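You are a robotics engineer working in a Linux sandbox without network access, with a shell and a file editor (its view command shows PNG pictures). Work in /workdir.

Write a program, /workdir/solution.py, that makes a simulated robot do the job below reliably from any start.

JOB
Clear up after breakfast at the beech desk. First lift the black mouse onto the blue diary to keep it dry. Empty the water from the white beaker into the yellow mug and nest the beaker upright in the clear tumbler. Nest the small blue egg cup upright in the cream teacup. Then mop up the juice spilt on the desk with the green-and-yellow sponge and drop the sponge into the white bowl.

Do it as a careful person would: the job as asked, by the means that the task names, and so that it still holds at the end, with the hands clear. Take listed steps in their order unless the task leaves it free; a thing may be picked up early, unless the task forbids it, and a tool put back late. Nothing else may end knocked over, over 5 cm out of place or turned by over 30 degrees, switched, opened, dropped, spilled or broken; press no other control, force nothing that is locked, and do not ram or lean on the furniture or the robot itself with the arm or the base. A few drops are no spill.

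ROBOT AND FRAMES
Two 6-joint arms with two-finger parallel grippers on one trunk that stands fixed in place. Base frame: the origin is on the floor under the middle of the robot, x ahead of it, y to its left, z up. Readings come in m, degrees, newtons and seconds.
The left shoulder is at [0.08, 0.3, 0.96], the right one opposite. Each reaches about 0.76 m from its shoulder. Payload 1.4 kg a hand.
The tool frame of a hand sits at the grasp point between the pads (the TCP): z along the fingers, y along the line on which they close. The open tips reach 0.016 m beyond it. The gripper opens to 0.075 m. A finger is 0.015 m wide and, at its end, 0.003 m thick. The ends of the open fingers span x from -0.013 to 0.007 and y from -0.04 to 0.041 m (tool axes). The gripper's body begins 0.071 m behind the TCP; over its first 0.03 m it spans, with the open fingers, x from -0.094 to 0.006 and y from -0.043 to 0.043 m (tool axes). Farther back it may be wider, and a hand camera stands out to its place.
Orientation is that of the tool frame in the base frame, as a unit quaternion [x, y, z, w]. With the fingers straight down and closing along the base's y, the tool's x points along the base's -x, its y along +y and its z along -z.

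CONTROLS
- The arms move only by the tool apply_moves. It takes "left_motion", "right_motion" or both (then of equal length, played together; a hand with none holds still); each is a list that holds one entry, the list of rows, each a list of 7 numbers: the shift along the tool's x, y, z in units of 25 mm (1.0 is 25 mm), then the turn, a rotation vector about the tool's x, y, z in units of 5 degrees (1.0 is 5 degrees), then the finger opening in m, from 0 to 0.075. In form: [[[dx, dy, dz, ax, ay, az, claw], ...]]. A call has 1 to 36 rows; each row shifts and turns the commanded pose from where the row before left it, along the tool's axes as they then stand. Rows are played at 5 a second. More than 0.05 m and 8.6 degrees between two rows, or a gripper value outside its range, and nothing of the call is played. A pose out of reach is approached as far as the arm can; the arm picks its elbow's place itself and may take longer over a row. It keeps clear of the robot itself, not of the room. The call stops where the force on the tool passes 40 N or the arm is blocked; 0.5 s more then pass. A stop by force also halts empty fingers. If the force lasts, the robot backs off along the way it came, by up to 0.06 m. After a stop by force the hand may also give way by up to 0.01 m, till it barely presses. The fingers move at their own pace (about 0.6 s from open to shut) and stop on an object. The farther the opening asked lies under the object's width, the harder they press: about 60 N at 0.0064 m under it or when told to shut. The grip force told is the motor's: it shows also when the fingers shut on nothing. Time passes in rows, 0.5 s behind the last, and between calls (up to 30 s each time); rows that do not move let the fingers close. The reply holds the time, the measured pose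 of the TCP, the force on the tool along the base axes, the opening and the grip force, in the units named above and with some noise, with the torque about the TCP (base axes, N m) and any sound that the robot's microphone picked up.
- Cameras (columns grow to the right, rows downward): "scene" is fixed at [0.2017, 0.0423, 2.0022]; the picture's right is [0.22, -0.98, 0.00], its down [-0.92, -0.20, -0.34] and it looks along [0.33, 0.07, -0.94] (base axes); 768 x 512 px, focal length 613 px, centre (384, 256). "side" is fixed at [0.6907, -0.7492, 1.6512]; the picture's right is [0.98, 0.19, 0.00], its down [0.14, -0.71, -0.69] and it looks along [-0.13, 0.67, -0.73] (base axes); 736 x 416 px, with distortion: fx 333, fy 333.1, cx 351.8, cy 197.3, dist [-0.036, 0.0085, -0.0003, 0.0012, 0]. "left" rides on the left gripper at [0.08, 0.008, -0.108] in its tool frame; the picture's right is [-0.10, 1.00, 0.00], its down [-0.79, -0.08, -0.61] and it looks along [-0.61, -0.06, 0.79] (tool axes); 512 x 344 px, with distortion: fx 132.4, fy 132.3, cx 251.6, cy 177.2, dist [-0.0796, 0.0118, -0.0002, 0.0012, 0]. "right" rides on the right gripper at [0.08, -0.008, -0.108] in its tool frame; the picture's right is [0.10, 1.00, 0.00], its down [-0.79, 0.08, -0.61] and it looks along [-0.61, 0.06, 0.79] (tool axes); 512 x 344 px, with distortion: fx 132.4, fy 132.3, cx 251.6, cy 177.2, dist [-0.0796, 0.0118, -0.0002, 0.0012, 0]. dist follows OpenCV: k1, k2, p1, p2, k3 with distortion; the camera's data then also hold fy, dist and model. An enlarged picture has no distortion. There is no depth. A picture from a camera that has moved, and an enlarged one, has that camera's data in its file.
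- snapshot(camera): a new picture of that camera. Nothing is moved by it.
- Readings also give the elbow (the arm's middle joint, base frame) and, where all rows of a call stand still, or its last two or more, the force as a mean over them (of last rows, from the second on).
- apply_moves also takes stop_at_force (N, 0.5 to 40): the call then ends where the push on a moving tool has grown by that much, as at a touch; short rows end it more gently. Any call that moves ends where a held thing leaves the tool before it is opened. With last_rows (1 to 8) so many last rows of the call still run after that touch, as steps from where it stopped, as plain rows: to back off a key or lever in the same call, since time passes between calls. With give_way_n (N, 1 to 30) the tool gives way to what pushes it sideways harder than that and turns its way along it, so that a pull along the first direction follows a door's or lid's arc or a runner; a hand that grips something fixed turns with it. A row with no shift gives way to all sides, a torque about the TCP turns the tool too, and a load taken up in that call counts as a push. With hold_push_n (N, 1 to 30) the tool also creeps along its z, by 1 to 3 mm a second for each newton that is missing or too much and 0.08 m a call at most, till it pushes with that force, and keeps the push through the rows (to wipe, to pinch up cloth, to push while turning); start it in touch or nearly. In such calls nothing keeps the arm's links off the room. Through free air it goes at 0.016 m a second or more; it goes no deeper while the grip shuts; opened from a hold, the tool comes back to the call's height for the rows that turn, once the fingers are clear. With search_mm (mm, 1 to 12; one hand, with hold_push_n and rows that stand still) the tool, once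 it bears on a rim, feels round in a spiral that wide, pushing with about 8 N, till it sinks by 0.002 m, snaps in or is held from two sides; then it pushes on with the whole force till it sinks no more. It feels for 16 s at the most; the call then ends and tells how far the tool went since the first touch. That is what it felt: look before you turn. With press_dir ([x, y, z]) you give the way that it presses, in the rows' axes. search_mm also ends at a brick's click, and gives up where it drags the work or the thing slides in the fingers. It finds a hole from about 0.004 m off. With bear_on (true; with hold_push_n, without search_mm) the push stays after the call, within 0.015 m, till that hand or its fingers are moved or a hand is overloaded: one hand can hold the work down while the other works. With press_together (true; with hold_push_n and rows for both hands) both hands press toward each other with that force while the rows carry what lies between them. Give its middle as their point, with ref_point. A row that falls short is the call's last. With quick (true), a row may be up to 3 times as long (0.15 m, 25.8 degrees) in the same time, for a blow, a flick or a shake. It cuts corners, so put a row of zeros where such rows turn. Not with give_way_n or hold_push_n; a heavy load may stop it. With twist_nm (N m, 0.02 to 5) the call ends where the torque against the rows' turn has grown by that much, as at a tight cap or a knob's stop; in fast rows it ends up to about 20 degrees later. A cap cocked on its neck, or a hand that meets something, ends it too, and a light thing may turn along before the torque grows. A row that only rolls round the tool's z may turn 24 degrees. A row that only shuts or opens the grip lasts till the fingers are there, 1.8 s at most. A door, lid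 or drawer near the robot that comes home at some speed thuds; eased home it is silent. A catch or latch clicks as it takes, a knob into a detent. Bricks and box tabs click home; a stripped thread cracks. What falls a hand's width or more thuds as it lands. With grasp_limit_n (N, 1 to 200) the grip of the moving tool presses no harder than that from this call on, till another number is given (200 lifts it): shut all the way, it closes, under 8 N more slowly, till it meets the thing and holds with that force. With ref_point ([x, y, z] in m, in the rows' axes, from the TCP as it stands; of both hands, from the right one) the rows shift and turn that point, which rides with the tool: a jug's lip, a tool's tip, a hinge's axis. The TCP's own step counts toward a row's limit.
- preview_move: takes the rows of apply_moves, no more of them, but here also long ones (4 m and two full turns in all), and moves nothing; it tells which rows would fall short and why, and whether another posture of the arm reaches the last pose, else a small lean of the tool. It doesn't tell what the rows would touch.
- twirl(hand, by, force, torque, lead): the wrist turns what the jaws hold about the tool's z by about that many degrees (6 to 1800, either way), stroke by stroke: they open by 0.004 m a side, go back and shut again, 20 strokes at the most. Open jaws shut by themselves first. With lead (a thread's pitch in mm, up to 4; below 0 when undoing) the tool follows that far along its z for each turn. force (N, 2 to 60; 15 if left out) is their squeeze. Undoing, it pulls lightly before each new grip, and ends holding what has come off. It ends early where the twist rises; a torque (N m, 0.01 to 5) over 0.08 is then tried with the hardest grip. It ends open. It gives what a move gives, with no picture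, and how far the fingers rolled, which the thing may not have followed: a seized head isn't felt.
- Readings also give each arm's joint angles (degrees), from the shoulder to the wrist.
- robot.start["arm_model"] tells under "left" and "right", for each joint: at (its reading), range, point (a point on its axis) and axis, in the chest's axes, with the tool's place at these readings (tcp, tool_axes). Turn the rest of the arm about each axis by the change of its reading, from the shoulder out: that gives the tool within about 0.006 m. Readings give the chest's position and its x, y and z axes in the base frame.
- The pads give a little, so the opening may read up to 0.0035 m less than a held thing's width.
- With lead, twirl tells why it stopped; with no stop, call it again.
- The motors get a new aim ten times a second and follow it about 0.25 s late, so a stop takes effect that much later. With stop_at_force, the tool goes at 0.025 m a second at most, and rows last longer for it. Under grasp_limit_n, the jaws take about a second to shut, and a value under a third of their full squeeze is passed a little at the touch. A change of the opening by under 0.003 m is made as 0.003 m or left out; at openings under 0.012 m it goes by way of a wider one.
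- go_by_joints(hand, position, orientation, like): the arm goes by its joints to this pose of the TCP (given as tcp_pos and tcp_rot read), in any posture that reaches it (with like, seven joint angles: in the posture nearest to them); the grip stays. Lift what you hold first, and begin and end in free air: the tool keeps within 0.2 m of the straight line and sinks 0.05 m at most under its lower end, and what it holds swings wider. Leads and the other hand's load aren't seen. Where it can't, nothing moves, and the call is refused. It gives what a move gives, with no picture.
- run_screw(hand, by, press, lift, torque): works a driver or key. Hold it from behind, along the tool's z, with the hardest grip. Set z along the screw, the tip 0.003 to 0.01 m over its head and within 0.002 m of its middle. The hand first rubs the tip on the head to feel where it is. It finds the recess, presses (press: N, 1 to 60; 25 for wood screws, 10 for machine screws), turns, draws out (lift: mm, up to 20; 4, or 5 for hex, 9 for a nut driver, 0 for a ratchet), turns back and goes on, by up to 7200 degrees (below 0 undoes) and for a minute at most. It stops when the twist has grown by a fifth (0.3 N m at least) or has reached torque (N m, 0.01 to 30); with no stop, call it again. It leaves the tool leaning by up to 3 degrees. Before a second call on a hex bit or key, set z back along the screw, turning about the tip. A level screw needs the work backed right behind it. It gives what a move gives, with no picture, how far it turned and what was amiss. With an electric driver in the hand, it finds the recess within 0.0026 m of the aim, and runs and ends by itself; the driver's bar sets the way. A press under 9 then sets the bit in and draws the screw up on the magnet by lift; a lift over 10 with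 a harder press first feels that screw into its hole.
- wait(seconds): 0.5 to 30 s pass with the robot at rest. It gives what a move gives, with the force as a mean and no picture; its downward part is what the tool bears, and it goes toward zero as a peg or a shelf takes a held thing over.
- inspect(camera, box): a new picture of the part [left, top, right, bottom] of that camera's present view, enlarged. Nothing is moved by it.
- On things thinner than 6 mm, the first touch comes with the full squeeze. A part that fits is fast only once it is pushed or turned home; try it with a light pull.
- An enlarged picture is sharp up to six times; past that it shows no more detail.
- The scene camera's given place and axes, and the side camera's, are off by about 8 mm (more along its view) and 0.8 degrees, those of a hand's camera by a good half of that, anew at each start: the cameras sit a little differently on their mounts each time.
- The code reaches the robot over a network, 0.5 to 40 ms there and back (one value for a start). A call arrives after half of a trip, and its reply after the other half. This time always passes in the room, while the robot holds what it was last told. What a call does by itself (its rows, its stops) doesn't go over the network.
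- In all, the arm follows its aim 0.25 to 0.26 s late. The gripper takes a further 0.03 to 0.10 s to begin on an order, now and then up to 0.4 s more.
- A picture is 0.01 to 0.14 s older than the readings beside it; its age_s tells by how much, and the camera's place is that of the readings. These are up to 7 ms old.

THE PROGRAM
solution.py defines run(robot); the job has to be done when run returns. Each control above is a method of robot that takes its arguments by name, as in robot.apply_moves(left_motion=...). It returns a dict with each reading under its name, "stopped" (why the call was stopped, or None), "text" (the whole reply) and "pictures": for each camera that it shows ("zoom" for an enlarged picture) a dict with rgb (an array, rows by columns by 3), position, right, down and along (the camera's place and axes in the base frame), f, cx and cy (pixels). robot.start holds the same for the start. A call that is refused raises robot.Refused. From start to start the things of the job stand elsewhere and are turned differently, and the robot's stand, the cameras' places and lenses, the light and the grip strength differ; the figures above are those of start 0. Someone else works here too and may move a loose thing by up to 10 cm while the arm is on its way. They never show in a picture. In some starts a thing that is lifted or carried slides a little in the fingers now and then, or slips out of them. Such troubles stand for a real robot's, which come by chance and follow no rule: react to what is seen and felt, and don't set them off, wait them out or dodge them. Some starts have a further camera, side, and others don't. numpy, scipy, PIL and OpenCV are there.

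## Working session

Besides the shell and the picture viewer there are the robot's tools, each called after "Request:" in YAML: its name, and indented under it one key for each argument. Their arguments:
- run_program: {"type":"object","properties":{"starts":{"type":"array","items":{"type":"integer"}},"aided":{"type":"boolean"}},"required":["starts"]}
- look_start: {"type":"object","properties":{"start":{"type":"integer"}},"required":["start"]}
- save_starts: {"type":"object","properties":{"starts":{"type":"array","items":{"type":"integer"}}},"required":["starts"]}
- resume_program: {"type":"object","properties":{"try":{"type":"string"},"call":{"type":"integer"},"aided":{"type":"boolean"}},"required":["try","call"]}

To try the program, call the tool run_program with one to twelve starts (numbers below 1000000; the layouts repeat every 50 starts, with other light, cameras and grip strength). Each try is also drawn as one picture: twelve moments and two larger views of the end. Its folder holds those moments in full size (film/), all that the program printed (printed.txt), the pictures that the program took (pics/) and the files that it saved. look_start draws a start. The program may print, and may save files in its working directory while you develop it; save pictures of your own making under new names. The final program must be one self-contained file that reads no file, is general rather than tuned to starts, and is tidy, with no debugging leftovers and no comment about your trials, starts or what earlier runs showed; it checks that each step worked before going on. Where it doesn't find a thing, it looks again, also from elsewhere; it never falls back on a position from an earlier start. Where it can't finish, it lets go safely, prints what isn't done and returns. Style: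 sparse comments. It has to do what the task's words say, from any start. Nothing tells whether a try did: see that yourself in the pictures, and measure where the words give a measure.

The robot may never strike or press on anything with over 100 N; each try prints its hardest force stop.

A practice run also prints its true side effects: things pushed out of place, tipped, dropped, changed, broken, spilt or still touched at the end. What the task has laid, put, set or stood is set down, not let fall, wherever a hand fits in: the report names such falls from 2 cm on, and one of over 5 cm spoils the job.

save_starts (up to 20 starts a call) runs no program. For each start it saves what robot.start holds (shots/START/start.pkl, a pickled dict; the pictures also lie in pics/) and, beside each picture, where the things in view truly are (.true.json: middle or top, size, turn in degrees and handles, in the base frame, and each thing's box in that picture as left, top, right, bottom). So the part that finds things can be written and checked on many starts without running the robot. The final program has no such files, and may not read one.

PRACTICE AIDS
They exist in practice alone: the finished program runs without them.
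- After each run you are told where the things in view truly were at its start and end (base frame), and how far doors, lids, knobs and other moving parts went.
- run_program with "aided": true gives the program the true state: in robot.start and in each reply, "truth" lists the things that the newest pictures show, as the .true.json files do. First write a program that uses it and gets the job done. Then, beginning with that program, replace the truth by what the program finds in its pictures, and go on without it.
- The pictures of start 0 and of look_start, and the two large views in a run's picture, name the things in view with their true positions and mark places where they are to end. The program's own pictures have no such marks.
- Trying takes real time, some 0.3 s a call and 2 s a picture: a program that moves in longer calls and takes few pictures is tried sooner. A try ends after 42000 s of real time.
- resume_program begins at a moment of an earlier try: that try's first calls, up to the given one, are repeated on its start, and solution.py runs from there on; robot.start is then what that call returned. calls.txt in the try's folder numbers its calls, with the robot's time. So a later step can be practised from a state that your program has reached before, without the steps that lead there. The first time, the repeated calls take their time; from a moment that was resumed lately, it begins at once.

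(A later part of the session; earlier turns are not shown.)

```bash
cd /workdir && cat src/g_plan.py
```

```text
# ---------------------------------------------------------------- planning

TIP_HEIGHT = {"mouse": 0.008, "beaker": 0.07, "egg cup": 0.037, "sponge": 0.01,
              "toppled beaker": 0.012, "toppled egg cup": 0.007}
GRIP_FORCE = with_toppled({"mouse": 30, "beaker": 45, "egg cup": 20, "sponge": 12})
GRIP_WIDTH = with_toppled({"mouse": 0.064, "beaker": 0.063, "egg cup": 0.048, "sponge": 0.05})
FLOOR = {"diary": 0.02, "tumbler": 0.012, "teacup": 0.007, "bowl": 0.021, "spot": 0.0}
DROPS = np.r_[0:0.0161:0.002, 0.019, 0.024, 0.03, 0.037]
HOVER = 0.055
PRESS, SLIP, AGAIN = 0.012, 0.88, 25
SHUT, PIVOT = 0.005, np.array([-0.022, 0.007, 0])
TILTS = np.array([0, 15, 30, 45, 60, 75, 90, 106.0])
LIP_SHORT = np.array([0.052, 0.032, 0.02, 0.016, 0.015, 0.014, 0.013, 0.012])
LIP_HIGH = np.array([0.035, 0.05, 0.045, 0.031, 0.022, 0.016, 0.013, 0.012])
RELIEF = 0.009 * ramp(TILTS, 55, 95)
LIPS = np.r_[-90:-29:7.5, 30:91:7.5]
SOLE = np.array([0.038, 0.013])


def tip_drop(R, width=OPEN):
    """How far the fingers reach below the TCP."""
    balls, fingers = hand_points(width, 1)
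    return np.max(balls[:fingers, 3] - R[..., 2, :] @ balls[:fingers, :3].T, -1)


def in_hand(thing, p, R):
    axes = about(2, bearing(np.cross(R[:, 1], UP))) if thing.name in CUPS else thing.R
    return thing.moved(R.T @ (thing.p - p), R.T @ axes)


def hand_pose(held, p, R):
    """The tool's poses that put the held thing at these poses."""
    axes = R @ held.R.T
    return p - axes @ held.p, axes


def opening_for(name):
    return min(GRIP_WIDTH[name] + 0.015, OPEN) if name in TOPPLED else OPEN


def centred(hand, thing, p, R):
    """Shifts poses along the closing line till both open fingers keep as far from the thing, and tells how far."""
    balls, fingers = hand_points(opening_for(thing.name), hand.side)
    gaps = gap(thing, p[:, None] + balls[:fingers, :3] @ R.swapaxes(1, 2)) - balls[:fingers, 3]
    first, second = gaps.reshape(len(p), 2, -1).min(2).T
    return p + unit(R[:, :, 1] * [1, 1, 0]) * (first - second)[:, None] / 2, (first + second) / 2


def grips(hand, scene, thing):
    """Ways to take a thing from above, the easiest of each lean: cost, place of the TCP, tool axes."""
    if thing.name in CUPS:
        pitch, bank, heading = grid(np.arange(5, 76, 5.0), [0.0], hand.outward(thing.p) + np.arange(-84, 85, 7))
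        cost = 0.5 * ((heading - hand.outward(thing.p)) / 60) ** 2
    else:
        banks = np.arange(-18, 19, 6.0) if thing.name in TOPPLED else np.arange(-10, 11, 5.0)
        pitch, bank, flip, skew = grid(np.arange(-20, 66, 5.0), banks, [0, 180], np.arange(-8, 9, 4))
        heading = thing.yaw + flip + skew
        cost = 2 * (bank / 10) ** 2 + (skew / 8) ** 2
    R, opening = tool(heading, pitch, bank), opening_for(thing.name)
    p = thing.p + UP * (tip_drop(R, opening) + TIP_HEIGHT[thing.name] - 0.003 * ramp(np.abs(bank), 0, 10))[:, None]
    if thing.name == "beaker":
        # Held by the fingers' ends, it pours past them.
        p -= level(heading) * 0.007 * ramp(pitch, 20, 50)[:, None]
    if thing.name in TOPPLED:
        p += thing.R[:, 0] * 0.016 - level(heading) * 0.006
    if thing.name not in CUPS:
        p, room = centred(hand, thing, p, R)
        cost += 5 * ramp(room, 0.005, 0.003) ** 2 + NO * (room < 0.003)
    cost += ((pitch - (55 if thing.name == "beaker" else 30)) / 20) ** 2
    for lift, weight in ((HOVER, 0.5), (0, 1), (HOVER / 2, 0.5)):
        ok = cost < NO
        cost[ok] += weight * hand.strain(scene, p[ok] + UP * lift, R[ok], opening, touch=[thing.name])
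    best = {}
    for k in np.argsort(cost):
        if cost[k] < NO / 2:
            from_mouth = thing.name in TOPPLED and R[k, :, 0] @ thing.R[:, 0] > 0
            best.setdefault((pitch[k], bank[k], from_mouth), (float(cost[k]), p[k], R[k]))
    return list(best.values())


def placing(hand, scene, held, host, near=None):
    """The easiest way to stand the held thing on or in its host: cost, and the tool's poses over it and there."""
    spot = host.p + UP * FLOOR[host.name]
    drops, shifts, leans = DROPS if host.name in CUPS else [0.0], [0.0], [0.0]
    if host.name == "diary":
        shifts = np.arange(-0.02, 0.051, 0.01)
    if host.name == "bowl":
        drops, leans = DROPS[::3], [0.0, 9.0, 18.0, 27.0]
    yaw, short, shift, lean = grid(np.arange(0, 360, 6.0), drops, shifts, leans)
    along = host.R[:, 0] * np.sign(host.R[:, 0] @ scene.edge[1])
    spots = spot + along * shift[:, None] + UP * (short + 0.045 * np.sin(np.radians(lean)))[:, None]
    p, R = hand_pose(held, spots, turn(level(hand.outward(spot) - 90) * np.radians(lean)[:, None]) @ about(2, yaw))
    lift = host.top[2] + 0.02 - spot[2] - short
    cost = 6 * (short / 0.015) ** 2 + ((shift - 0.015 * (host.name == "diary")) / 0.04) ** 2 + (lean / 4.5) ** 2
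    cost += 0.5 * (wrap(np.degrees(np.arctan2(-R[:, 0, 1], R[:, 1, 1])) - hand.outward(spot)) / 60) ** 2
    if host.name == "diary":
        cost += 6 * np.sin(np.radians(yaw - host.yaw)) ** 2
    if held.name in TOPPLED:
        # It can be stood up by an arm that is near and that its mouth points to.
        ways = [(spot - hand.chain.base * [1, side, 1])[:2] for side in (1, -1)]
        cost += np.min([np.abs(wrap(yaw - bearing(-way))) / 3 + max(norm(way) - 0.52, 0) / 0.008 for way in ways], 0)
    if near is not None:
        cost += 20 * norm(R[:, :, 1] - near[:, 1])
    width = GRIP_WIDTH[held.name]
    cost += 0.5 * hand.strain(scene, p + UP * lift[:, None], R, width, held)
    ok = cost < NO / 2
    if ok.any():
        opened = min(width + 0.006, OPEN)
        cost[ok] += hand.strain(scene, p[ok], R[ok], opened, hollow=[host.name], wanted=(0.004, 0.02, 1))
    k = np.argmin(cost)
    return float(cost[k]), (p[k] + UP * lift[k], R[k]), (p[k], R[k]), float(short[k])


def pour_poses(held, mug, toward, lip, extra):
    """The tool's poses as the beaker tips toward a heading over a point of its rim, which stays by the mug."""
    toward, lip = np.asarray(toward)[..., None], np.asarray(lip)[..., None]
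    R = about(2, toward) @ about(1, TILTS) @ about(2, -lip)
    spot = mug.top - level(toward) * LIP_SHORT[:, None] + UP * (LIP_HIGH + extra)[..., None]
    rim = level(lip) * held.radius + UP * held.height
    return hand_pose(held, spot - (R @ rim[..., None])[..., 0], R)


def pouring(hand, scene, held, mug):
    """The easiest way to empty the held beaker into the mug: cost, and the arguments for pour_poses."""
    toward, lip = grid(np.arange(0, 360, 10.0), LIPS)
    ok = hand.joints(*pour_poses(held, mug, toward, lip, 0))[1].min(1) > 0
    if not ok.any():
        return NO, None
    toward, lip, extras = toward[ok], lip[ok], np.array([0, 0.008, 0.016, 0.026, 0.04, 0.06])
    costs = np.array([hand.strain(scene, *pour_poses(held, mug, toward, lip, extra), GRIP_WIDTH["beaker"], held,
                                  wanted=(0.012, 0.018, 0.008)) + (extra / np.where(TILTS > 20, 0.025, 0.06)) ** 2
                      for extra in extras])
    by_fingers = np.interp(np.abs(lip), [30, 45, 60, 70, 80, 90], [1, 0, 1, 3.5, 14, 35])
    total = costs.min(0).mean(1) + costs.min(0).max(1) + by_fingers
    k = np.argmin(total)
    return float(total[k]), (toward[k], lip[k], extras[costs[:, k].argmin(0)])


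def best_grip(hand, scene, thing, later, to_beat=NO / 2):
    """The grip that is easiest together with what comes later: cost, place of the TCP, tool axes."""
    best = to_beat, None, None
    others = scene.without(thing.name)
    for cost, p, R in grips(hand, scene, thing):
        if cost < best[0]:
            cost += later(hand, others, in_hand(thing, p, R))
            best = min(best, (cost, p, R), key=lambda grip: grip[0])
    return best


def free_spots(scene, thing, spots, yaws):
    """How far the thing would keep from the others and from the desk's edge at these places."""
    points = spots[:, None] + surface_points(thing.name) @ about(2, yaws).swapaxes(1, 2)
    return np.minimum(scene.gaps(points, [thing.name]).min(1), (spots - scene.edge[0]) @ scene.edge[1] - 0.035)


def presses(hand, scene, thing, opening):
    """Ways to set the fingertips on top of a thing: their costs, places of the TCP and tool axes."""
    pitch, skew = grid(np.arange(10, 71, 5.0), np.arange(-180, 180, 7.5))
    R = tool(thing.yaw + skew, pitch)
    toe = 0.015 * R[:, :, 2] + 0.003 * R[:, :, 0]
    p = thing.p - toe * [1, 1, 0] + UP * (thing.height + tip_drop(R))[:, None]
    sideways = opening / 2 * np.abs(np.cos(np.radians(skew)))
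    cost = 2 * hand.strain(scene, p + UP * 0.03, R, opening, touch=[thing.name]) + ((pitch - 30) / 30) ** 2
    cost += 3 * ramp(sideways, 0.012, 0.02) ** 2 + NO * (sideways > 0.02)
    return cost[cost < NO], p[cost < NO], R[cost < NO]


def crowding(scene, thing, spots, yaws):
    """The cost of pushing a thing past the others, along ways given step by step."""
    room = np.array([free_spots(scene, thing, *step) for step in zip(spots, yaws)])
    least = np.minimum.accumulate(room[1:])
    return 8 * np.maximum(1 - least / 0.025, 0) ** 2 + NO * (least < np.minimum(room[0], 0.012) - 0.002)


def prospect(hand, scene, thing, later):
    """The cost of taking a thing from a new place, or of nudging it again: the less, the nearer and straighter."""
    crosswise = wrap(hand.outward(thing.p) - thing.yaw, 180)
    again = AGAIN + (crosswise / 30) ** 2 + max(norm((thing.p - hand.chain.base)[:2]) - 0.55, 0) / 0.01
    return best_grip(hand, scene.adding(thing), thing, later, again)[0]


def dragging(hand, scene, thing, later, to_beat):
    """A way to turn and draw a soft thing, pressed with the fingertips, to where it is easier to take.

    Returns the cost, the opening and the tool's poses, the first of them clear of the thing.
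    """
    others, outward = scene.without(thing.name), hand.outward(thing.p)
    crosswise = wrap(outward - thing.yaw, 180)
    twist, near, aside = grid(np.arange(-75, 76, 15.0), [0, 0.02, 0.04, 0.07, 0.1], np.arange(-0.06, 0.061, 0.03))
    shift = level(outward + 90) * aside[:, None] - level(outward) * near[:, None]
    steps = np.linspace(0, 1, 9)
    cost = (twist / 60) ** 2 + norm(shift) / 0.05
    cost += crowding(scene, thing, thing.p + shift * steps[:, None, None], thing.yaw + twist * steps[:, None])[-1]
    guess = cost + (wrap(crosswise - twist, 180) / 30) ** 2 + norm((thing.p + shift - hand.chain.base)[:, :2]) / 0.02
    options = [(opening, *presses(hand, scene, thing, opening)) for opening in (0.056, 0.03)]

    best = to_beat, None, None
    for k in np.argsort(guess)[:90]:
        turns, then = about(2, twist[k] * steps), None
        for opening, start, p, R in options:
            total = cost[k] + start + (opening < 0.04) * (1 + (twist[k] / 20) ** 2)
            worth = total < best[0]
            if not worth.any():
                continue
            places = thing.p + shift[k] * steps[:, None] + np.einsum("sij,nj->nsi", turns, p[worth] - thing.p)
            axes = turns @ R[worth][:, None]
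            strain = hand.strain(others, places - UP * 0.006, axes, opening, wanted=(0.016, 0.035, 1))
            total = total[worth] + strain.max(1)
            i = np.argmin(total)
            if total[i] < best[0] and then is None:
                there = thing.moved(thing.p + SLIP * shift[k], about(2, SLIP * twist[k]) @ thing.R)
                then = prospect(hand, scene, there, later)
            if then is not None and total[i] + then < best[0]:
                poses = [(places[i, 0] + UP * PRESS, axes[i, 0]), *zip(places[i] - UP * PRESS, axes[i])]
                best = total[i] + then, opening, poses
    return best


def fingers_beside(hand, mouse, angle, R):
    """Places of the TCP where shut fingers just touch the mouse at an angle of its outline, how far short of
    that point their tips stay, and the direction away from it."""
    half = PIECES[mouse.name][0].max(0) * [1, 1, 0]
    balls, fingers = hand_points(SHUT, hand.side)
    out, standoffs = mouse.R @ unit(half[[1, 0, 2]] * level(angle)), np.arange(0, 0.021, 0.002)
    touch = mouse.p + mouse.R @ (half * level(angle))
    p = touch + UP * (0.009 + tip_drop(R, SHUT))[:, None] - 0.014 * R[:, :, 2] * [1, 1, 0]
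    tips = p[:, None] + balls[:fingers, :3] @ R.swapaxes(1, 2)
    clear = np.array([(gap(mouse, tips + out * standoff) - balls[:fingers, 3]).min(1) > 0 for standoff in standoffs])
    short = np.where(clear.any(0), standoffs[clear.argmax(0)], 1.0)
    return p + out * short[:, None], short, out


def turning(hand, scene, thing, later, to_beat):
    """A way to turn the mouse, with shut fingers that push one end round. Returns what dragging returns."""
    outward, twists, best = hand.outward(thing.p), np.arange(0, 91, 10.0), (to_beat, None, None)
    for angle, sense in ((45.0, -1), (135.0, 1), (-45.0, 1), (-135.0, -1)):
        heading, pitch, roll = grid(np.arange(-45, 46, 7.5), np.arange(20, 71, 5.0), np.arange(-90, 91, 30))
        R = tool(outward + heading, pitch) @ about(2, roll)
        ease = ((pitch - 30) / 30) ** 2 + (roll / 90) ** 2 + 0.5 * (heading / 60) ** 2
        p, _, out = fingers_beside(hand, thing, angle, R)
        paths = (p + out * 0.009)[:, None]
        cost = ease + hand.strain(scene, paths + UP * [[0], [0.035]], R[:, None], SHUT, touch=[thing.name]).max(1)
        pivot = thing.p + thing.R @ (PIVOT * np.sign(level(angle)))
        stages = [thing.moved(pivot + T @ (thing.p - pivot), T @ thing.R) for T in about(2, sense * twists)]
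        crowded = crowding(scene, thing, [stage.p[None] for stage in stages], [[stage.yaw] for stage in stages])[:, 0]
        then, pushes_away = [], out @ level(outward) < 0
        for k, stage in enumerate(stages):
            paths, R, ease, cost = (part[cost < best[0]] for part in (paths, R, ease, cost))
            if not len(R):
                break
            p, short, out = fingers_beside(hand, stage, angle, R)
            paths = np.concatenate([paths, p[:, None]], 1)
            strain = hand.strain(scene.adding(stage), p, R, SHUT, touch=[thing.name])
            cost = np.maximum(cost, ease + (short / 0.01) ** 2 + strain)
            then.append(prospect(hand, scene, stage, later))
            then[k] += 15 * (then[k] > AGAIN and pushes_away)
            if k > 1:
                # The fingers slide along it a little, so it turns less than they do.
                outcome = np.interp(k * np.array([0.75, 0.88, 1]), range(k + 1), then).mean()
                total = cost.min() + crowded[k - 1] + k / 6 + outcome
                i = np.argmin(cost)
                if total < best[0]:
                    best = total, SHUT, [(place, R[i]) for place in (*paths[i], p[i] + out * 0.004)]
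    return best


def taking(hand, scene, thing, later, may_nudge=True):
    """The easier of a grip and a nudge: the cost, then the grip's pose or else the nudge's opening and poses."""
    cost, p, R = best_grip(hand, scene, thing, later)
    if may_nudge and cost > 7 and thing.name in ("mouse", "sponge") and norm((thing.p - hand.chain.base)[:2]) < 0.8:
        easier, opening, poses = (turning if thing.name == "mouse" else dragging)(hand, scene, thing, later, cost - 1)
        if poses:
            return easier, None, (opening, poses)
    return cost, (p, R), None


def parking_spot(hand, scene, held, toward, avoid=()):
    """The cost of standing the held thing on a free spot, near one point and clear of others, and that spot."""
    x, y = grid(np.arange(0.06, 0.2, 0.015), np.arange(-0.6, 0.6, 0.015))
    spots = scene.edge[0] + scene.edge[1] * x[:, None] + np.cross(UP, scene.edge[1]) * y[:, None]
    room = scene.gaps(spots + UP * 0.015) - held.radius
    if len(avoid):
        room = np.minimum(room, norm(spots[:, None] - avoid).min(1) - held.radius)
    costs = 30 * norm((spots - toward)[:, :2]) + 10 * ramp(room, 0.06, 0.015) ** 2 + NO * (room < 0.015)
    costs += NO * (norm((spots - hand.chain.base)[:, :2]) > 0.64)
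    best = NO / 2, None
    for _ in range(20):
        k = np.argmin(costs)
        if costs[k] < best[0]:
            spot = Thing("spot", spots[k])
            best = min(best, (costs[k] + placing(hand, scene, held, spot)[0], spot), key=lambda pair: pair[0])
            costs[norm(spots - spot.p) < 0.04] = NO
    return best


def righting(hand, scene, held, toward):
    """The cost of going on with a held, toppled cup, and the thing to set down: the cup upright, or as it lay."""
    cup = held.as_cup()
    axis, across = unit(cup.R[:, 2] * [1, 0, 1]), np.array([0.0, 1.0, 0.0])
    cup = cup.moved(cup.p * [1, 0, 1], np.c_[np.cross(across, axis), across, axis])
    # Held with its foot toward the camera, it would have to be stood from below the desk's top.
    cost = parking_spot(hand, scene, cup, toward)[0] if axis[0] > 0 else NO
    return (cost, cup) if cost < AGAIN else (AGAIN, held)


def way_out(hand, scene, cup, puddle):
    """The shift that takes a cup, with the hand at it, farthest out of the puddle but not out of place; or None."""
    ways = level(np.arange(0, 360, 10.0)) * np.linspace(0, 0.042, 5)[:, None, None]
    p, R = hand.pose
    gain = norm(cup.p + ways[-1] - puddle.mean(0)) - norm(cup.p - puddle.mean(0))
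    cost = crowding(scene, cup, cup.p + ways, np.zeros(ways.shape[:2]))[-1] - 500 * gain
    cost += hand.strain(scene.without(cup.name), p + ways, R, hand.width).max(0)
    return ways[-1, np.argmin(cost)] if cost.min() < 0 else None


def lane_strokes(flat, lanes, stops, cost):
    """Covers points lane by lane from one side: the cost, and each stroke's lane and its first and last stop."""
    runs = [(i, run[cost[i, run] <= 3]) for i in range(len(lanes))
            for run in np.split(np.arange(len(stops)), np.flatnonzero(cost[i] > 3))]
    left, total, found = np.ones(len(flat), bool), 0.0, []
    while left.any() and len(found) < 3:
        options, urge = [], np.exp((flat[left, 0].min() - flat[:, 0]) / 0.02)
        for i, run in runs:
            under = left & (np.abs(flat[:, 0] - lanes[i]) < SOLE[0]) & (len(run) > 0)
            if under.any():
                under &= (flat[:, 1] > stops[run[0]] - SOLE[1]) & (flat[:, 1] < stops[run[-1]] + SOLE[1])
            if under.any():
                ends = np.sort([flat[under, 1].min() + SOLE[1] / 2, flat[under, 1].max() - SOLE[1] / 2])
                ends = np.clip(np.round((ends - stops[0]) / (stops[1] - stops[0])).astype(int), run[0], run[-1])
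                effort = cost[i, ends[0]:ends[1] + 1].max() / 3 + ((lanes[i] - flat[:, 0].mean()) / 0.03) ** 2
                options.append((effort - 60 * urge[under].sum() / urge[left].sum(), effort, under, (i, ends)))
        if not options:
            break
        _, effort, under, stroke = min(options, key=lambda option: option[0])
        left, total = left & ~under, total + effort + 1.5
        found.append(stroke)
    return total + 60 * left.mean(), found


def strokes(hand, scene, wet):
    """Strokes across the held sponge's width that cover the wet points: its axes, and its places at their ends."""
    best = NO, None, []
    for yaw in np.arange(0, 360, 15.0):
        R = about(2, yaw)
        flat = (wet @ R)[:, :2]
        lanes, stops = (np.arange(low - 0.8 * half, high + half, 0.005)
                        for low, high, half in zip(flat.min(0), flat.max(0), SOLE))
        places = np.stack(np.broadcast_arrays(lanes[:, None], stops, DESK), -1) @ R.T
        p, axes = hand_pose(hand.held, places, R)
        if hand.joints(p.mean((0, 1)), axes)[1] < 0:
            continue
        cost = hand.strain(scene, p + UP * 0.02, axes, hand.width, hand.held, wanted=(0.018, 0.025, 0.018))
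        cost = np.maximum(cost, hand.strain(scene, p, axes, hand.width, wanted=(0.012, 0.025, 1)))
        cost += 3 * ramp((places - scene.edge[0]) @ scene.edge[1], 0.03, 0) ** 2
        total, found = lane_strokes(flat, lanes, stops, cost)
        total += (wrap(bearing(np.cross(axes[:, 1], UP)) - hand.outward(wet.mean(0))) / 50) ** 2
        ends = [sorted(places[stroke], key=lambda end: end @ scene.edge[1]) for stroke in found]
        best = min(best, (total, R, ends), key=lambda plan: plan[0])
    return best[1:]
```

```bash
cd /workdir && sed -n 1,300p src/h_job.py
```

```text
# ---------------------------------------------------------------- the job

HOSTS = {"mouse": "diary", "beaker": "tumbler", "egg cup": "teacup", "sponge": "bowl"}
RELAY = 40.0
FEW_DROPS = 60


class Job:
    def __init__(self, robot):
        self.robot = robot
        self.offsets = Offsets()
        self.hands = [Hand(robot, name, self.offsets) for name in ("left", "right")]
        self.scene = Scene()
        self.lift = None
        self.puddle = self.wet = None
        self.plainest = 0.25
        self.rounds = self.water_rounds = 0
        self.poured = self.spilt = self.made_way = False
        self.worst_pour = 12.0
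        self.doubts, self.covering = [], []

    # -- seeing

    def zoom(self, camera, box):
        return self.robot.inspect(camera=camera, box=[int(v) for v in box])["pictures"]["zoom"]

    def overhead(self):
        """The overhead camera's whole view, and enlarged ones of the desk."""
        view, tiles = View(self.robot.snapshot(camera="scene")["pictures"]["scene"]), []
        x, y = grid(np.arange(0.46, 0.79, 0.02), np.arange(-0.6, 0.7, 0.02))
        seen = view.project(np.c_[x, y, 0 * x + DESK + 0.04])
        for corner in np.array(grid(range(3), range(3))).T * view.size * 0.325:
            if np.all((seen > corner + 8) & (seen < corner + view.size * 0.35 - 8), 1).any():
                tiles.append(View(self.zoom("scene", np.r_[corner, corner + view.size * 0.35])))
        return [view, *tiles]

    def survey(self):
        """Draws the hands back and finds everything from above."""
        for hand in self.hands:
            self.park(hand)
        views = self.overhead()
        if self.lift is None:
            finder = Finder(plan_view(views))
            self.lift = finder.height_error(list(self.locate(finder, {}).values()))
        finder = Finder(plan_view(views, self.lift))
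        scene, before = self.scene, self.scene.things
        scene.hosts = {}
        scene.things = self.locate(finder, {})
        self.doubts = [name for name in self.doubts if name in before and name in scene.things
                       and norm(before[name].p - scene.things[name].p) < 0.01]
        scene.view, scene.edge = finder.view, scene.edge or finder.front_edge()
        scene.clutter = finder.clutter(list(scene.things.values()), scene.edge)
        self.find_puddle(finder)
        if self.rounds and self.wet is None:
            self.wet = self.left_over(views[0])

    def locate(self, finder, known):
        """Adds what the finder sees to the things already known."""
        found = dict(known)
        held = [hand.held.name for hand in self.hands if hand.held]
        for name in (*NAMES, *TOPPLED):
            if TOPPLED.get(name, name) not in [TOPPLED.get(other, other) for other in (*held, *found)]:
                value, guest = finder.guest(name, found.get(HOSTS.get(name)))
                thing = finder.find(name, list(found.values()), value, self.scene.things.get(name)) or guest
                self.scene.hosts.pop(name, None)
                if thing:
                    found[name] = thing
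                    if thing is guest:
                        self.scene.hosts[name] = HOSTS[name]
        for name in HANDLE:
            if name in found and name not in known:
                found[name].handle = finder.handle(found[name], list(found.values()))
        return found

    def find_puddle(self, finder):
        plain, points = finder.puddle(list(self.scene.things.values()), self.scene.edge)
        if plain > self.plainest and not self.rounds:
            self.plainest, self.puddle, self.wet = plain, points, points

    def puddle_found(self):
        return self.plainest > 0.55 or self.rounds > 0

    def left_over(self, whole):
        """What a much enlarged overhead picture shows to be left of the puddle."""
        middle = self.puddle.mean(0)
        corner = np.clip(whole.project(middle) - whole.size / 12, 0, whole.size * 5 / 6)
        view = View(self.zoom("scene", np.r_[corner, corner + whole.size / 6]))
        view.raw = cv2.GaussianBlur(view.raw, (0, 0), 1.2)
        wet = Finder(plan_view([view], self.lift)).wet(list(self.scene.things.values()), self.scene.edge)
        return wet[norm(wet - middle) < norm(self.puddle - middle).max() + 0.025]

    def seek(self, found):
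        """Looks over the desk with the hands' cameras till found() holds."""
        for y, hand in itertools.product((0.3, 0.1, 0.5), self.hands):
            if found():
                break
            if hand.held is None:
                self.get_ready(hand)
                place = np.array([0.56, hand.side * y, 1.03])
                hand.travel(self.scene, (place, tool(hand.outward(place), 38)), self.pace(hand), must=True)
                finder = Finder(plan_view([self.look(hand, check=False)]))
                self.scene.things = self.locate(finder, self.scene.things)
                if not self.puddle_found():
                    self.find_puddle(finder)
                self.park(hand)
        return found()

    def need(self, name):
        thing = self.seek(lambda: self.scene.things.get(name) or self.scene.things.get("toppled " + name))
        if thing is None:
            raise Hopeless("the %s is not to be seen" % name)
        return thing

    def hand_view(self, hand):
        """The hand camera's picture, placed in tool axes, with the hand itself masked."""
        view = tool_view(self.zoom(hand.name, WIDE_BOX), *hand.read)
        view.p = view.p + hand.mount
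        for block in hand_blocks(hand.width):
            paint(view, view.hidden, block)
        return view

    def look_at_load(self, hand, view):
        """Finds how the held thing lies in the fingers: about as before, unless a slide fits much better."""
        best = 0.45, hand.held
        for scale, doubt in ((0.25, 0.0), (1.3, 0.1)):
            seen = copy.copy(view)
            spread = np.diag(np.square([0.006 * scale, 0.001, 0.006 * scale, 0.04 * scale, 0.12 * scale, 0.05 * scale]))
            fit(seen, [hand.held], {}, spread, np.zeros(3), start=search(seen, [hand.held], spread, np.zeros(3)))
            share, size = agreement(seen, [hand.held]).get(hand.held.name, (0, 0))
            if share - doubt > best[0] and size > 20:
                back = view.R @ seen.R.T
                best = share, hand.held.moved(view.p + back @ (hand.held.p - seen.p), back @ hand.held.R)
            if best[0] > 0.85:
                break
        hand.held = best[1]

    def look(self, hand, focus=None, load=True, check=True):
        """Finds the hand's true pose from the things in its picture, and checks that they have stayed."""
        view = self.hand_view(hand)
        if hand.held:
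            if load:
                self.look_at_load(hand, view)
            for piece in hand.held.pieces():
                paint(view, view.hidden, piece)
            view.hidden = cv2.dilate(view.hidden, disc(3))
        spread = self.offsets.fade(hand, hand.q)
        p, R = hand.pose
        place, axes = p + R @ view.p, R @ view.R
        view.p, view.R = place, axes
        things = [thing.moved() for thing in self.scene.things.values()]
        loose = {thing.name: np.array([0.001, 0.001, 0, 0, 0, 0 if thing.name in CUPS else 0.015]) for thing in things}
        for name in loose:
            if name == focus:
                loose[name] *= 2.5
            elif name in self.scene.hosts:
                loose[name] = np.array([0.005] * 3 + [0.08] * 3)
        _, left = fit(view, things, loose, spread, p, start=search(view, things, spread, p))
        shares = agreement(view, things)
        for thing in things if check else ():
            share, size = shares.get(thing.name, (1, 0))
            if thing.name == focus:
                amiss = share < (0.55, 0.3, 0)[self.doubts.count(focus)]
            else:
                settled = thing.name in (*self.doubts, *self.scene.hosts, *self.scene.hosts.values())
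                amiss = share < 0.2 and norm((thing.p - p)[:2]) < 0.13 and not settled
            if amiss and size > 22:
                self.doubts.append(thing.name)
                raise Trouble("the %s is not where it was" % thing.name)
        if sum(share * min(size, 60) for share, size in shares.values()) > 25:
            rotation = view.R @ axes.T
            self.offsets.learn(hand, hand.q, np.r_[view.p - rotation @ (place - p) - p, turn_of(rotation)], left)
            for thing in things:
                if thing.name == focus and shares.get(focus, (0, 0))[0] > 0.4:
                    self.scene.things[focus] = thing
        return view

    def get_ready(self, hand):
        """Finds where the hand's camera sits, and roughly where the hand is."""
        if hand.mount is not None:
            return
        places = np.array([[0.45, hand.side * y, 0.925] for y in np.arange(0.14, 0.5, 0.03)])
        behind = places[:, None] * [1, 1, 0] + [[x, y, DESK] for x in (0.07, 0.11) for y in (-0.08, 0.08)]
        dark = self.scene.things.get("mouse")
        order = np.abs(np.abs(places[:, 1]) - 0.32) - (10 * np.minimum(gap(dark, behind).min(1), 0.04) if dark else 0)
        best = 0, np.zeros(3)
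        for k in np.argsort(order)[:6:2]:
            hand.move((places[k], tool(0, 5)), speed=0.22)
            error, share = mount_error(tool_view(self.zoom(hand.name, FINGER_BOX), *hand.read), hand.width)
            best = max(best, (share, error), key=lambda pair: pair[0])
            if share > 0.6:
                break
        hand.mount = best[1]
        hand.move((np.array([0.53, hand.side * 0.24, 1.0]), tool(-8 * hand.side, 30)), speed=0.22)
        self.look(hand, check=False)

    # -- moving

    def park(self, hand):
        p, R = hand.pose
        goal = np.array([0.3, hand.side * 0.3, 0.96]), tool(0, 15)
        if hand.held:
            R = about(2, -bearing(np.cross(R[:, 1], UP))) @ R
            places = np.array([[x, hand.side * 0.32, 0.97] for x in np.arange(0.31, 0.45, 0.02)])
            goal = places[np.argmax(np.minimum(hand.joints(places, R)[1], 8))], R
        if norm(p - goal[0]) < 0.04:
            return
        if self.scene.view is None:
            hand.move(goal, speed=0.22)
        else:
            hand.travel(self.scene, goal, self.pace(hand), must=True)

    def pace(self, hand):
        if hand.held is None:
            return 0.22
        return 0.09 if hand.held.name == "beaker" and not self.poured else 0.15

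    def approach(self, hand, aim, focus):
        """Brings the hand to aim(), with a look on the way if that leads down between things."""
        poses = hand.free_route(self.scene, aim())
        if way_length(*poses[-2:]) > 0.025:
            hand.move(*poses[:-1], speed=self.pace(hand))
            self.look(hand, focus)
            poses = poses[-1:]
        hand.move(*poses[:-1], aim(), speed=min(self.pace(hand), 0.12 if len(poses) == 1 else 1))
        self.look(hand, focus)

    def line_up(self, hand, aim, focus, within=(0.004, 0.002, 0.005), inside=False, there=False):
        """Goes to aim() till a look finds the hand there: within so much ahead, aside and in height."""
        for count in range(4):
            if count or not there:
                hand.move(aim(), speed=0.07)
            self.look(hand, focus, load=not inside, check=not inside)
            (p, R), goal = hand.pose, aim()[0]
            miss = np.abs((goal - p) @ about(2, bearing(np.cross(R[:, 1], UP)))) / within
            if miss.max() < 1:
                break
        if miss.max() > 3:
            raise Trouble("the %s hand does not get to its place" % hand.name)

    def following(self, name, p, R):
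        """A pose that goes along with a thing as looks find it more exactly."""
        first = self.scene.things.get(name)

        def aim(lift=0.0):
            if first is None:
                return p + UP * lift, R
            now = self.scene.things[name]
            rotation = now.R @ first.R.T
            return now.p + rotation @ (p - first.p) + UP * lift, rotation @ R
        return aim

    def nudge(self, hand, name, opening, poses):
        aim = self.following(name, *poses[0])
        hand.opening = opening
        self.approach(hand, lambda: aim(0.035), name)
        self.line_up(hand, aim, name, (0.005, 0.004, 0.005))
        shift = aim()[0] - poses[0][0]
        hand.move((poses[1][0] + shift, poses[1][1]), speed=0.04, pressing=True)
        hand.move(*[(p + shift, R) for p, R in poses[2:]], speed=0.07, pressing=True)
        hand.rise(0.06)

    def easiest(self, scene, name, later, may_nudge=True):
        plans = [(*taking(hand, scene, scene.things[name], later, may_nudge), hand) for hand in self.hands]
        return min(plans, key=lambda plan: plan[0])

    def take(self, name, later):
        """Picks a thing up, so that what comes later is easy. Returns the hand."""
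        for hand in self.hands:
            if hand.mount is None:
                self.get_ready(hand)
                self.park(hand)
        for tries_left in range(5, -1, -1):
            self.need(name)
            cost, grip, nudge, hand = self.easiest(self.scene, name, later, tries_left > 0)
            if cost > 10 and self.make_way(name, later, cost):
                continue
            if cost >= NO / 2:
                raise Hopeless("no hand gets at the %s" % name)
            if grip:
                self.grasp(hand, name, *grip)
                return hand
            self.nudge(hand, name, *nudge)
            self.survey()
        raise Hopeless("the %s stays awkward to take" % name)

    def make_way(self, name, later, cost):
        """Moves the egg cup aside if it stands where the hand has to go."""
        thing, cup = self.scene.things[name], self.scene.things.get("egg cup")
        if self.made_way or cup in (None, thing) or cup.name in self.scene.hosts or norm(cup.p - thing.p) > 0.22:
            return False
        easier, _, _, hand = self.easiest(self.scene.without(cup.name), name, later)
        if easier > cost - 8 or self.easiest(self.scene, cup.name, lambda *_: 0)[0] > 7:
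            return False
        radius, angle = grid(np.arange(0, 0.17, 0.02), hand.outward(thing.p) + np.arange(120, 241, 10))
        self.set_aside(self.take(cup.name, lambda *_: 0), cup.p, thing.p + level(angle) * radius[:, None])
        self.made_way = True
        self.survey()
        return True
```

```bash
cd /workdir && sed -n 301,548p src/h_job.py; cat lib/tail.py
```

```text
    def grasp(self, hand, name, p, R):
        aim = self.following(name, p, R)
        hand.opening = opening_for(name)
        self.approach(hand, lambda: aim(HOVER), name)
        for _ in range(3):
            self.line_up(hand, lambda: aim(0.032), name)
            hand.move(aim(), speed=0.07, pressing=True)
            if hand.pose[0][2] < aim()[0][2] + 0.008:
                break
            hand.rise(0.025, 0.07)
        else:
            raise Trouble("the fingers do not get down round the %s" % name)
        self.line_up(hand, aim, name, (0.005, 0.003, 0.004), there=True)
        hand.grip(0, grasp_limit_n=GRIP_FORCE[name])
        if hand.width < GRIP_WIDTH[name] * (0.4 if name == "sponge" else 0.8):
            raise Trouble("the fingers missed the %s" % name)
        hand.held, hand.held_width = in_hand(self.scene.things.pop(name), *hand.pose), hand.width
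        hand.held.p[1] -= (hand.held.p - hand.held.R[:, 2] * (hand.held.p @ hand.held.R[:, 2]))[1]
        hand.first_held = hand.held.moved()
        self.scene.hosts.pop(name, None)
        hand.rise(HOVER - 0.005, 0.06)
        self.look(hand, check=False)
        if hand.has_slid():
            p, R = hand.pose
            hand.move((p - UP * max(hand.carried().p[2] - DESK + 0.002, 0), R), speed=0.04, pressing=True)
            self.release(hand, opening_for(name))
            raise Trouble("the %s slid in the fingers" % name)

    def release(self, hand, opening):
        thing, hand.held = hand.carried(), None
        self.scene.things[thing.name] = thing
        hand.grip(opening)
        hand.rise(0.06, 0.08)
        hand.opening = OPEN

    def put(self, hand, host):
        """Stands the held thing on or in a host and lets go."""
        cost, over, _, _ = placing(hand, self.scene, hand.held, host)
        if cost > NO / 2:
            raise Trouble("the %s is out of reach" % host.name)
        self.approach(hand, self.following(host.name, *over), host.name)
        host = self.scene.things.get(host.name, host)
        cost, over, there, short = placing(hand, self.scene, hand.held, host, hand.pose[1])
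        if cost > NO / 2:
            raise Trouble("the hand does not fit by the %s" % host.name)
        seat = self.following(host.name, *hand.carried_at(there))

        def aim(lift):
            return hand_pose(hand.held, *seat(lift))

        clear, snug = over[0][2] - there[0][2], host.name in ("teacup", "tumbler")
        within = (0.003, 0.003, 0.005) if snug else (0.006, 0.006, 0.006)
        self.line_up(hand, lambda: aim(clear - 0.008), host.name, within)
        if snug and clear > 0.045:
            self.line_up(hand, lambda: aim(0.02), host.name, within, inside=True)
        hand.move(aim(0 if short else -0.003), speed=0.05, pressing=True)
        if host.name == "tumbler" and self.in_puddle(host):
            self.slide_clear(hand, self.scene.things[host.name])
        self.release(hand, hand.width + 0.011 if snug else OPEN)

    def in_puddle(self, thing):
        return self.puddle is not None and norm(self.puddle - thing.p).min() < 0.036

    def slide_clear(self, hand, cup):
        """Slides a cup out of the puddle, by the thing that is held inside it."""
        shift = way_out(hand, self.scene, cup, self.puddle)
        if shift is not None:
            p, R = hand.pose
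            for beyond in (0.006, 0.002):
                hand.move((p + shift + beyond * unit(shift), R), speed=0.03, pressing=True)
            self.scene.things[cup.name] = cup.moved(cup.p + shift)

    def set_aside(self, hand, toward, avoid=()):
        avoid = np.array([*avoid, *(() if self.puddle is None else self.puddle[::7])])
        spot = parking_spot(hand, self.scene, hand.held, toward, avoid)[1]
        if spot is None:
            raise Trouble("there is no room to put the %s down" % hand.held.name)
        self.put(hand, spot)

    def stand_up(self, cup):
        """Stands a toppled cup upright or, where the hand cannot turn so far, lays it down the other way round."""
        if TOPPLED[cup.name] == "beaker" and not self.poured:
            self.poured = self.spilt = True
        hand = self.take(cup.name, lambda *holding: righting(*holding, cup.p)[0])
        hand.held = hand.first_held = righting(hand, self.scene, hand.held, cup.p)[1]
        self.set_aside(hand, cup.p)

    def pour(self, hand, plan):
        def poses():
            p, R = pour_poses(hand.held, self.scene.things["mug"], *plan)
            # The soft arm rises as the beaker gets lighter.
            return list(zip(p - UP * RELIEF[:, None], R))

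        self.approach(hand, lambda: poses()[0], "mug")
        self.line_up(hand, lambda: poses()[0], "mug", (0.005, 0.005, 0.007))
        if hand.has_slid():
            self.set_aside(hand, hand.pose[0])
            raise Trouble("the beaker slid in the fingers")
        try:
            hand.move(poses()[1], speed=0.1)
            self.look(hand, "mug")
            hand.move(*poses()[2:], speed=0.04)
            for _ in range(3):
                self.robot.wait(seconds=1.5)
                self.look(hand, check=False)
                self.poured = hand.carried().R[2, 2] < np.cos(np.radians(TILTS[-1] - 7))
                if self.poured:
                    break
                hand.move(poses()[-1], speed=0.06)
        finally:
            if hand.held:
                tilt = np.degrees(np.arccos(hand.carried().R[2, 2]))
                hand.move(*poses()[:max(np.sum(TILTS < tilt - 5), 1)][::-1], speed=0.2)
        if not self.poured:
            raise Trouble("the beaker did not tip far enough")

    def wipe(self, hand, points):
        R, ends = strokes(hand, self.scene, points)

        def at(place, height):
            return hand_pose(hand.held, place + UP * height, R)

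        for first, last in ends:
            self.approach(hand, functools.partial(at, first, 0.025), None)
            beyond = 0.005 * unit(last - first)
            for place in (first, last + beyond, first - beyond):
                hand.move(at(place, -0.008), speed=0.04, pressing=True)
            hand.rise(0.03, 0.06)

    def still_wet(self):
        return self.puddle is None or self.wet is None or len(self.wet) > 0

    def mop(self, hand):
        """Mops up the juice, and then any water that has splashed and is more than a few drops."""
        self.covering = [name for name, thing in self.scene.things.items() if self.in_puddle(thing)]
        while self.still_wet() and self.rounds < 5:
            self.rounds += 1
            self.wipe(hand, self.wet)
            self.wet = None
            self.survey()
        while self.water_rounds < 2 and "mug" in self.scene.things:
            self.water_rounds += 1
            things = self.scene.things
            splash = Finder(self.scene.view).splash(list(things.values()), self.scene.edge, things["mug"].p)
            if len(splash) < FEW_DROPS:
                break
            self.wipe(hand, splash)
            self.survey()

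    # -- the steps

    def effort(self, hand, scene, held):
        """The cost of what is still to be done with a held thing; it is high if the other hand has to take over."""
        cost = min(placing(hand, scene, held, scene.things[HOSTS[held.name]])[0], RELAY)
        if held.name == "beaker" and not self.poured:
            cost += min(pouring(hand, scene, held, scene.things["mug"])[0], self.worst_pour + 8)
        return cost

    def advance(self, name):
        """Takes a thing, uses it and puts it in its place, as far as one hand can."""
        self.need(HOSTS[name])
        to_pour = name == "beaker" and not self.poured
        if to_pour:
            self.need("mug")
        if name == "sponge":
            self.seek(self.puddle_found)
        hand = next((hand for hand in self.hands if hand.held), None)
        if hand is None and self.need(name).name in TOPPLED:
            return self.stand_up(self.need(name))
        hand = hand or self.take(name, self.effort)
        if hand.held.name != name:
            return self.set_aside(hand, hand.pose[0])
        if to_pour:
            cost, plan = pouring(hand, self.scene, hand.held, self.need("mug"))
            if cost > self.worst_pour:
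                self.worst_pour *= 3
                return self.set_aside(hand, self.need("mug").p * [1, 0, 1])
            self.pour(hand, plan)
        if name == "sponge" and self.puddle is not None:
            self.mop(hand)
        host = self.need(HOSTS[name])
        if placing(hand, self.scene, hand.held, host)[0] > NO / 2:
            return self.set_aside(hand, host.p * [1, 0, 1])
        return self.put(hand, host)

    def recover(self):
        """After a trouble: empty fingers open, and a low hand rises."""
        for hand in self.hands:
            if hand.held and hand.width < 0.55 * hand.held_width:
                hand.held = None
            with contextlib.suppress(Trouble, self.robot.Refused):
                if hand.held is None and hand.width < 0.07:
                    hand.grip(hand.opening or OPEN)
                if hand.pose[0][2] < DESK + 0.1:
                    hand.rise(0.045, 0.06)
                hand.opening = hand.opening if hand.held else OPEN

    def step(self, name):
        """Goes on till the overhead picture shows the thing in its place. Returns what is amiss, if anything."""
        amiss, self.doubts, fresh = "it did not stay there", [], self.scene.view is not None
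        for _ in range(8):
            try:
                if not fresh:
                    self.survey()
                fresh = False
                if not any(hand.held for hand in self.hands):
                    self.need(name)
                    if self.scene.hosts.get(name) == HOSTS[name]:
                        return None
                self.advance(name)
            except Exception as trouble:
                amiss = str(trouble)
                self.recover()
                if isinstance(trouble, Hopeless):
                    break
        self.let_go()
        return amiss

    def let_go(self):
        """Sets down whatever is still held, and draws the hands back."""
        for hand in self.hands:
            for _ in range(3):
                try:
                    if hand.held:
                        self.set_aside(hand, hand.pose[0])
                    self.survey()
                    break
                except Exception:
                    self.recover()

    def run(self):
        reasons = {name: self.step(name) for name in HOSTS}
        undone = ["the %s is not on or in the %s (%s)" % (name, host, reasons[name] or "it is no longer seen there")
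                  for name, host in HOSTS.items() if self.scene.hosts.get(name) != host]
        if not self.poured:
            undone.append("the beaker is not emptied")
        if self.spilt:
            undone.append("the beaker fell over before its water was in the mug")
        if self.still_wet():
            undone.append("the juice is not all mopped up")
        undone += ["juice may be left under the %s" % name for name in self.covering]
        undone += ["the %s is still in the hand" % hand.held.name for hand in self.hands if hand.held]
        print("Not done: " + "; ".join(undone) if undone else "All done.")


def run(robot):
    Job(robot).run()


# ===== dev harness =====
import pickle, time, traceback, sys, os
np.set_printoptions(precision=1,suppress=True,linewidth=200)
_L=open('log.txt','w'); _N=[0]; _T=[0.]
def log(*a): print('%6.1f'%_T[0],*a,file=_L,flush=True)
def hpb(R):
    h=np.degrees(np.arctan2(-R[0,1],R[1,1])); L=about(2,-h)@R@DOWN; return np.array([h,np.degrees(np.arctan2(-L[0,2],L[0,0])),np.degrees(np.arcsin(R[2,1]))])
def _draw(view,things):
    img=np.clip(view.rgb*1.3,0,255).astype(np.uint8)[...,::-1].copy(); img[view.hidden>.5,0]=np.minimum(img[view.hidden>.5,0].astype(int)+40,255)
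    for t in things:
        P=tumbler_lines(view,t)[0] if t.name=='tumbler' else outline(view,t)[0]
        for u in view.project(P): cv2.circle(img,tuple(np.round(u*4).astype(int)),3,(255,0,255),-1,shift=2)
    return img
_ag=agreement; _last=[]
def agreement(view,things,only=None):
    r=_ag(view,things,only)
    if only is None and view.size[0]<900: _last.append((_draw(view,things),r))
    return r
def _wrap(cls,name,before=None,after=None):
    f=getattr(cls,name)
    def g(self,*a,**k):
        st=before(self,*a,**k) if before else None
        try: r=f(self,*a,**k); return r
        finally:
            if after: after(self,st,*a,**k)
    setattr(cls,name,g)
def _lb(job,hand,focus=None,*a,**k): _last.clear(); return hand.pose,(job.scene.things[focus].p if focus in job.scene.things else None),hand.held
def _la(job,st,hand,focus=None,*a,**k):
    _N[0]+=1; (p0,R0),f0,h0=st; p,R=hand.pose
    if _last: cv2.imwrite('look%03d.jpg'%_N[0],np.minimum(_last[0][0],_last[-1][0])//2+np.maximum(_last[0][0],_last[-1][0])//2 if len(_last)>1 else _last[0][0])
    s='look%03d %s d%s r%s'%(_N[0],hand.name[0],(p-p0)*1000,np.degrees(turn_of(R@R0.T)))
    if f0 is not None and focus in job.scene.things: s+=' f%s'%((job.scene.things[focus].p-f0)[:2]*1000)
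    if h0 is not None and hand.held: 
        o=lambda h:h.p-h.R[:,2]*(h.p@h.R[:,2]); s+=' held%s%s w%.1f'%(-(hand.held.R.T@hand.held.p)*1000,np.degrees(turn_of(hand.held.R@h0.R.T)),hand.width*1000)
    log(s,' '.join('%s:%.2f/%d'%(n[:3],a,b) for _,r in _last for n,(a,b) in r.items() if b>15))
_wrap(Job,'look',_lb,_la)
def _ma(hand,st,*poses,**k):
    p,R=hand.pose; log('  move',hand.name[0],len(poses),poses[-1][0]*1000,hpb(poses[-1][1]),'err',(p-poses[-1][0])*1000,'%.1f'%np.degrees(norm(turn_of(R.T@poses[-1][1]))),'F',np.array(hand.reading[hand.name+'_contact_force']))
_wrap(Hand,'move',None,_ma)
_wrap(Hand,'grip',None,lambda h,st,o,*a,**k:log('  grip',h.name[0],'%.1f -> %.1f F %.1f'%(o*1000,h.width*1000,h.reading[h.name+'_gripper_force'])))
def _sa(job,st):
    _N[0]+=1; sc=job.scene
    if sc.view is None: return
    im=_draw(sc.view,list(sc.things.values()))
    if job.wet is not None:
        for u in sc.view.project(job.wet): im[int(round(u[1])),int(round(u[0]))]=(255,255,0)
    cv2.imwrite('survey%03d.jpg'%_N[0],im)
    log('survey%03d'%_N[0],list(sc.hosts),'wet',None if job.wet is None else len(job.wet),'missing',[n for n in NAMES if n not in sc.things],' '.join('%s(%.0f,%.0f%s)'%(n[:3],*t.p[:2]*1000,'' if n in CUPS else ',%.0f'%t.yaw) for n,t in sc.things.items()))
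_wrap(Job,'survey',None,_sa)
for _n in ('nudge','grasp','put','pour','mop','set_aside','wipe'): _wrap(Job,_n,lambda j,h,*a,_n=_n,**k:log('==',_n,h.name,a[0] if a and isinstance(a[0],str) else getattr(a[0],'name','') if a else ''))
_wrap(Job,'recover',lambda j:isinstance(sys.exc_info()[1],Trouble) or log('!! Error',traceback.format_exc()))
_ti=Trouble.__init__
def _tinit(self,*a): log('!! Trouble',*a); _ti(self,*a)
Trouble.__init__=_tinit
class Spy:
    def __init__(s,r): s.r=r; s.start=r.start; s.Refused=r.Refused; s.pics=[]; s.moves=[]; s.cost={}
    def __getattr__(s,n):
        f=getattr(s.r,n)
        def g(**k):
            t0=time.time(); r=f(**k); c=s.cost.setdefault(n+k.get('camera','')[:1],[0,0]); c[0]+=1; c[1]+=int(time.time()-t0+.5)
            if n not in('inspect','preview_move'): s.moves.append((n,k,{a:b for a,b in r.items() if a not in('pictures','truth')}))
            _T[0]=r.get('time',_T[0]) or _T[0]
            if n in('inspect','snapshot'): s.pics.append((_T[0],_N[0]+1,k,r['pictures'],r.get('truth')))
            for key in r:
                if 'sound' in key and r[key]: log('SOUND',r[key])
            return r
        return g
def film(job,tag,hand=None,half=0.13,cams=('side','scene')):
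    "outside views of the hand"
    p=hand.pose[0] if hand is not None and not isinstance(hand,np.ndarray) else hand
    for c in cams:
        if c in job.robot.start['pictures']:
            v=View(job.robot.start['pictures'][c]); u=v.project(p); d=half*v.f/v.depth(p)
            box=np.clip(np.r_[u-d,u+d],0,np.r_[v.size,v.size]-1)
            try: cv2.imwrite('film_%s_%s.jpg'%(tag,c),job.zoom(c,box)['rgb'][...,::-1])
            except Exception as e: log('film',e)
EXTRA
def run(robot):
    spy=Spy(robot); t0=time.time()
    try: main(Job(spy))
    except Exception: log(traceback.format_exc()); print(traceback.format_exc()[-600:])
    finally: pickle.dump([p for p in spy.pics if p[2]['camera']!='side'],open('pics.pkl','wb')); pickle.dump((spy.moves,{a:b for a,b in robot.start.items() if a!='pictures'}),open('moves.pkl','wb')); log(spy.cost); print('sim %.0f real %.0f'%(_T[0],time.time()-t0))
```

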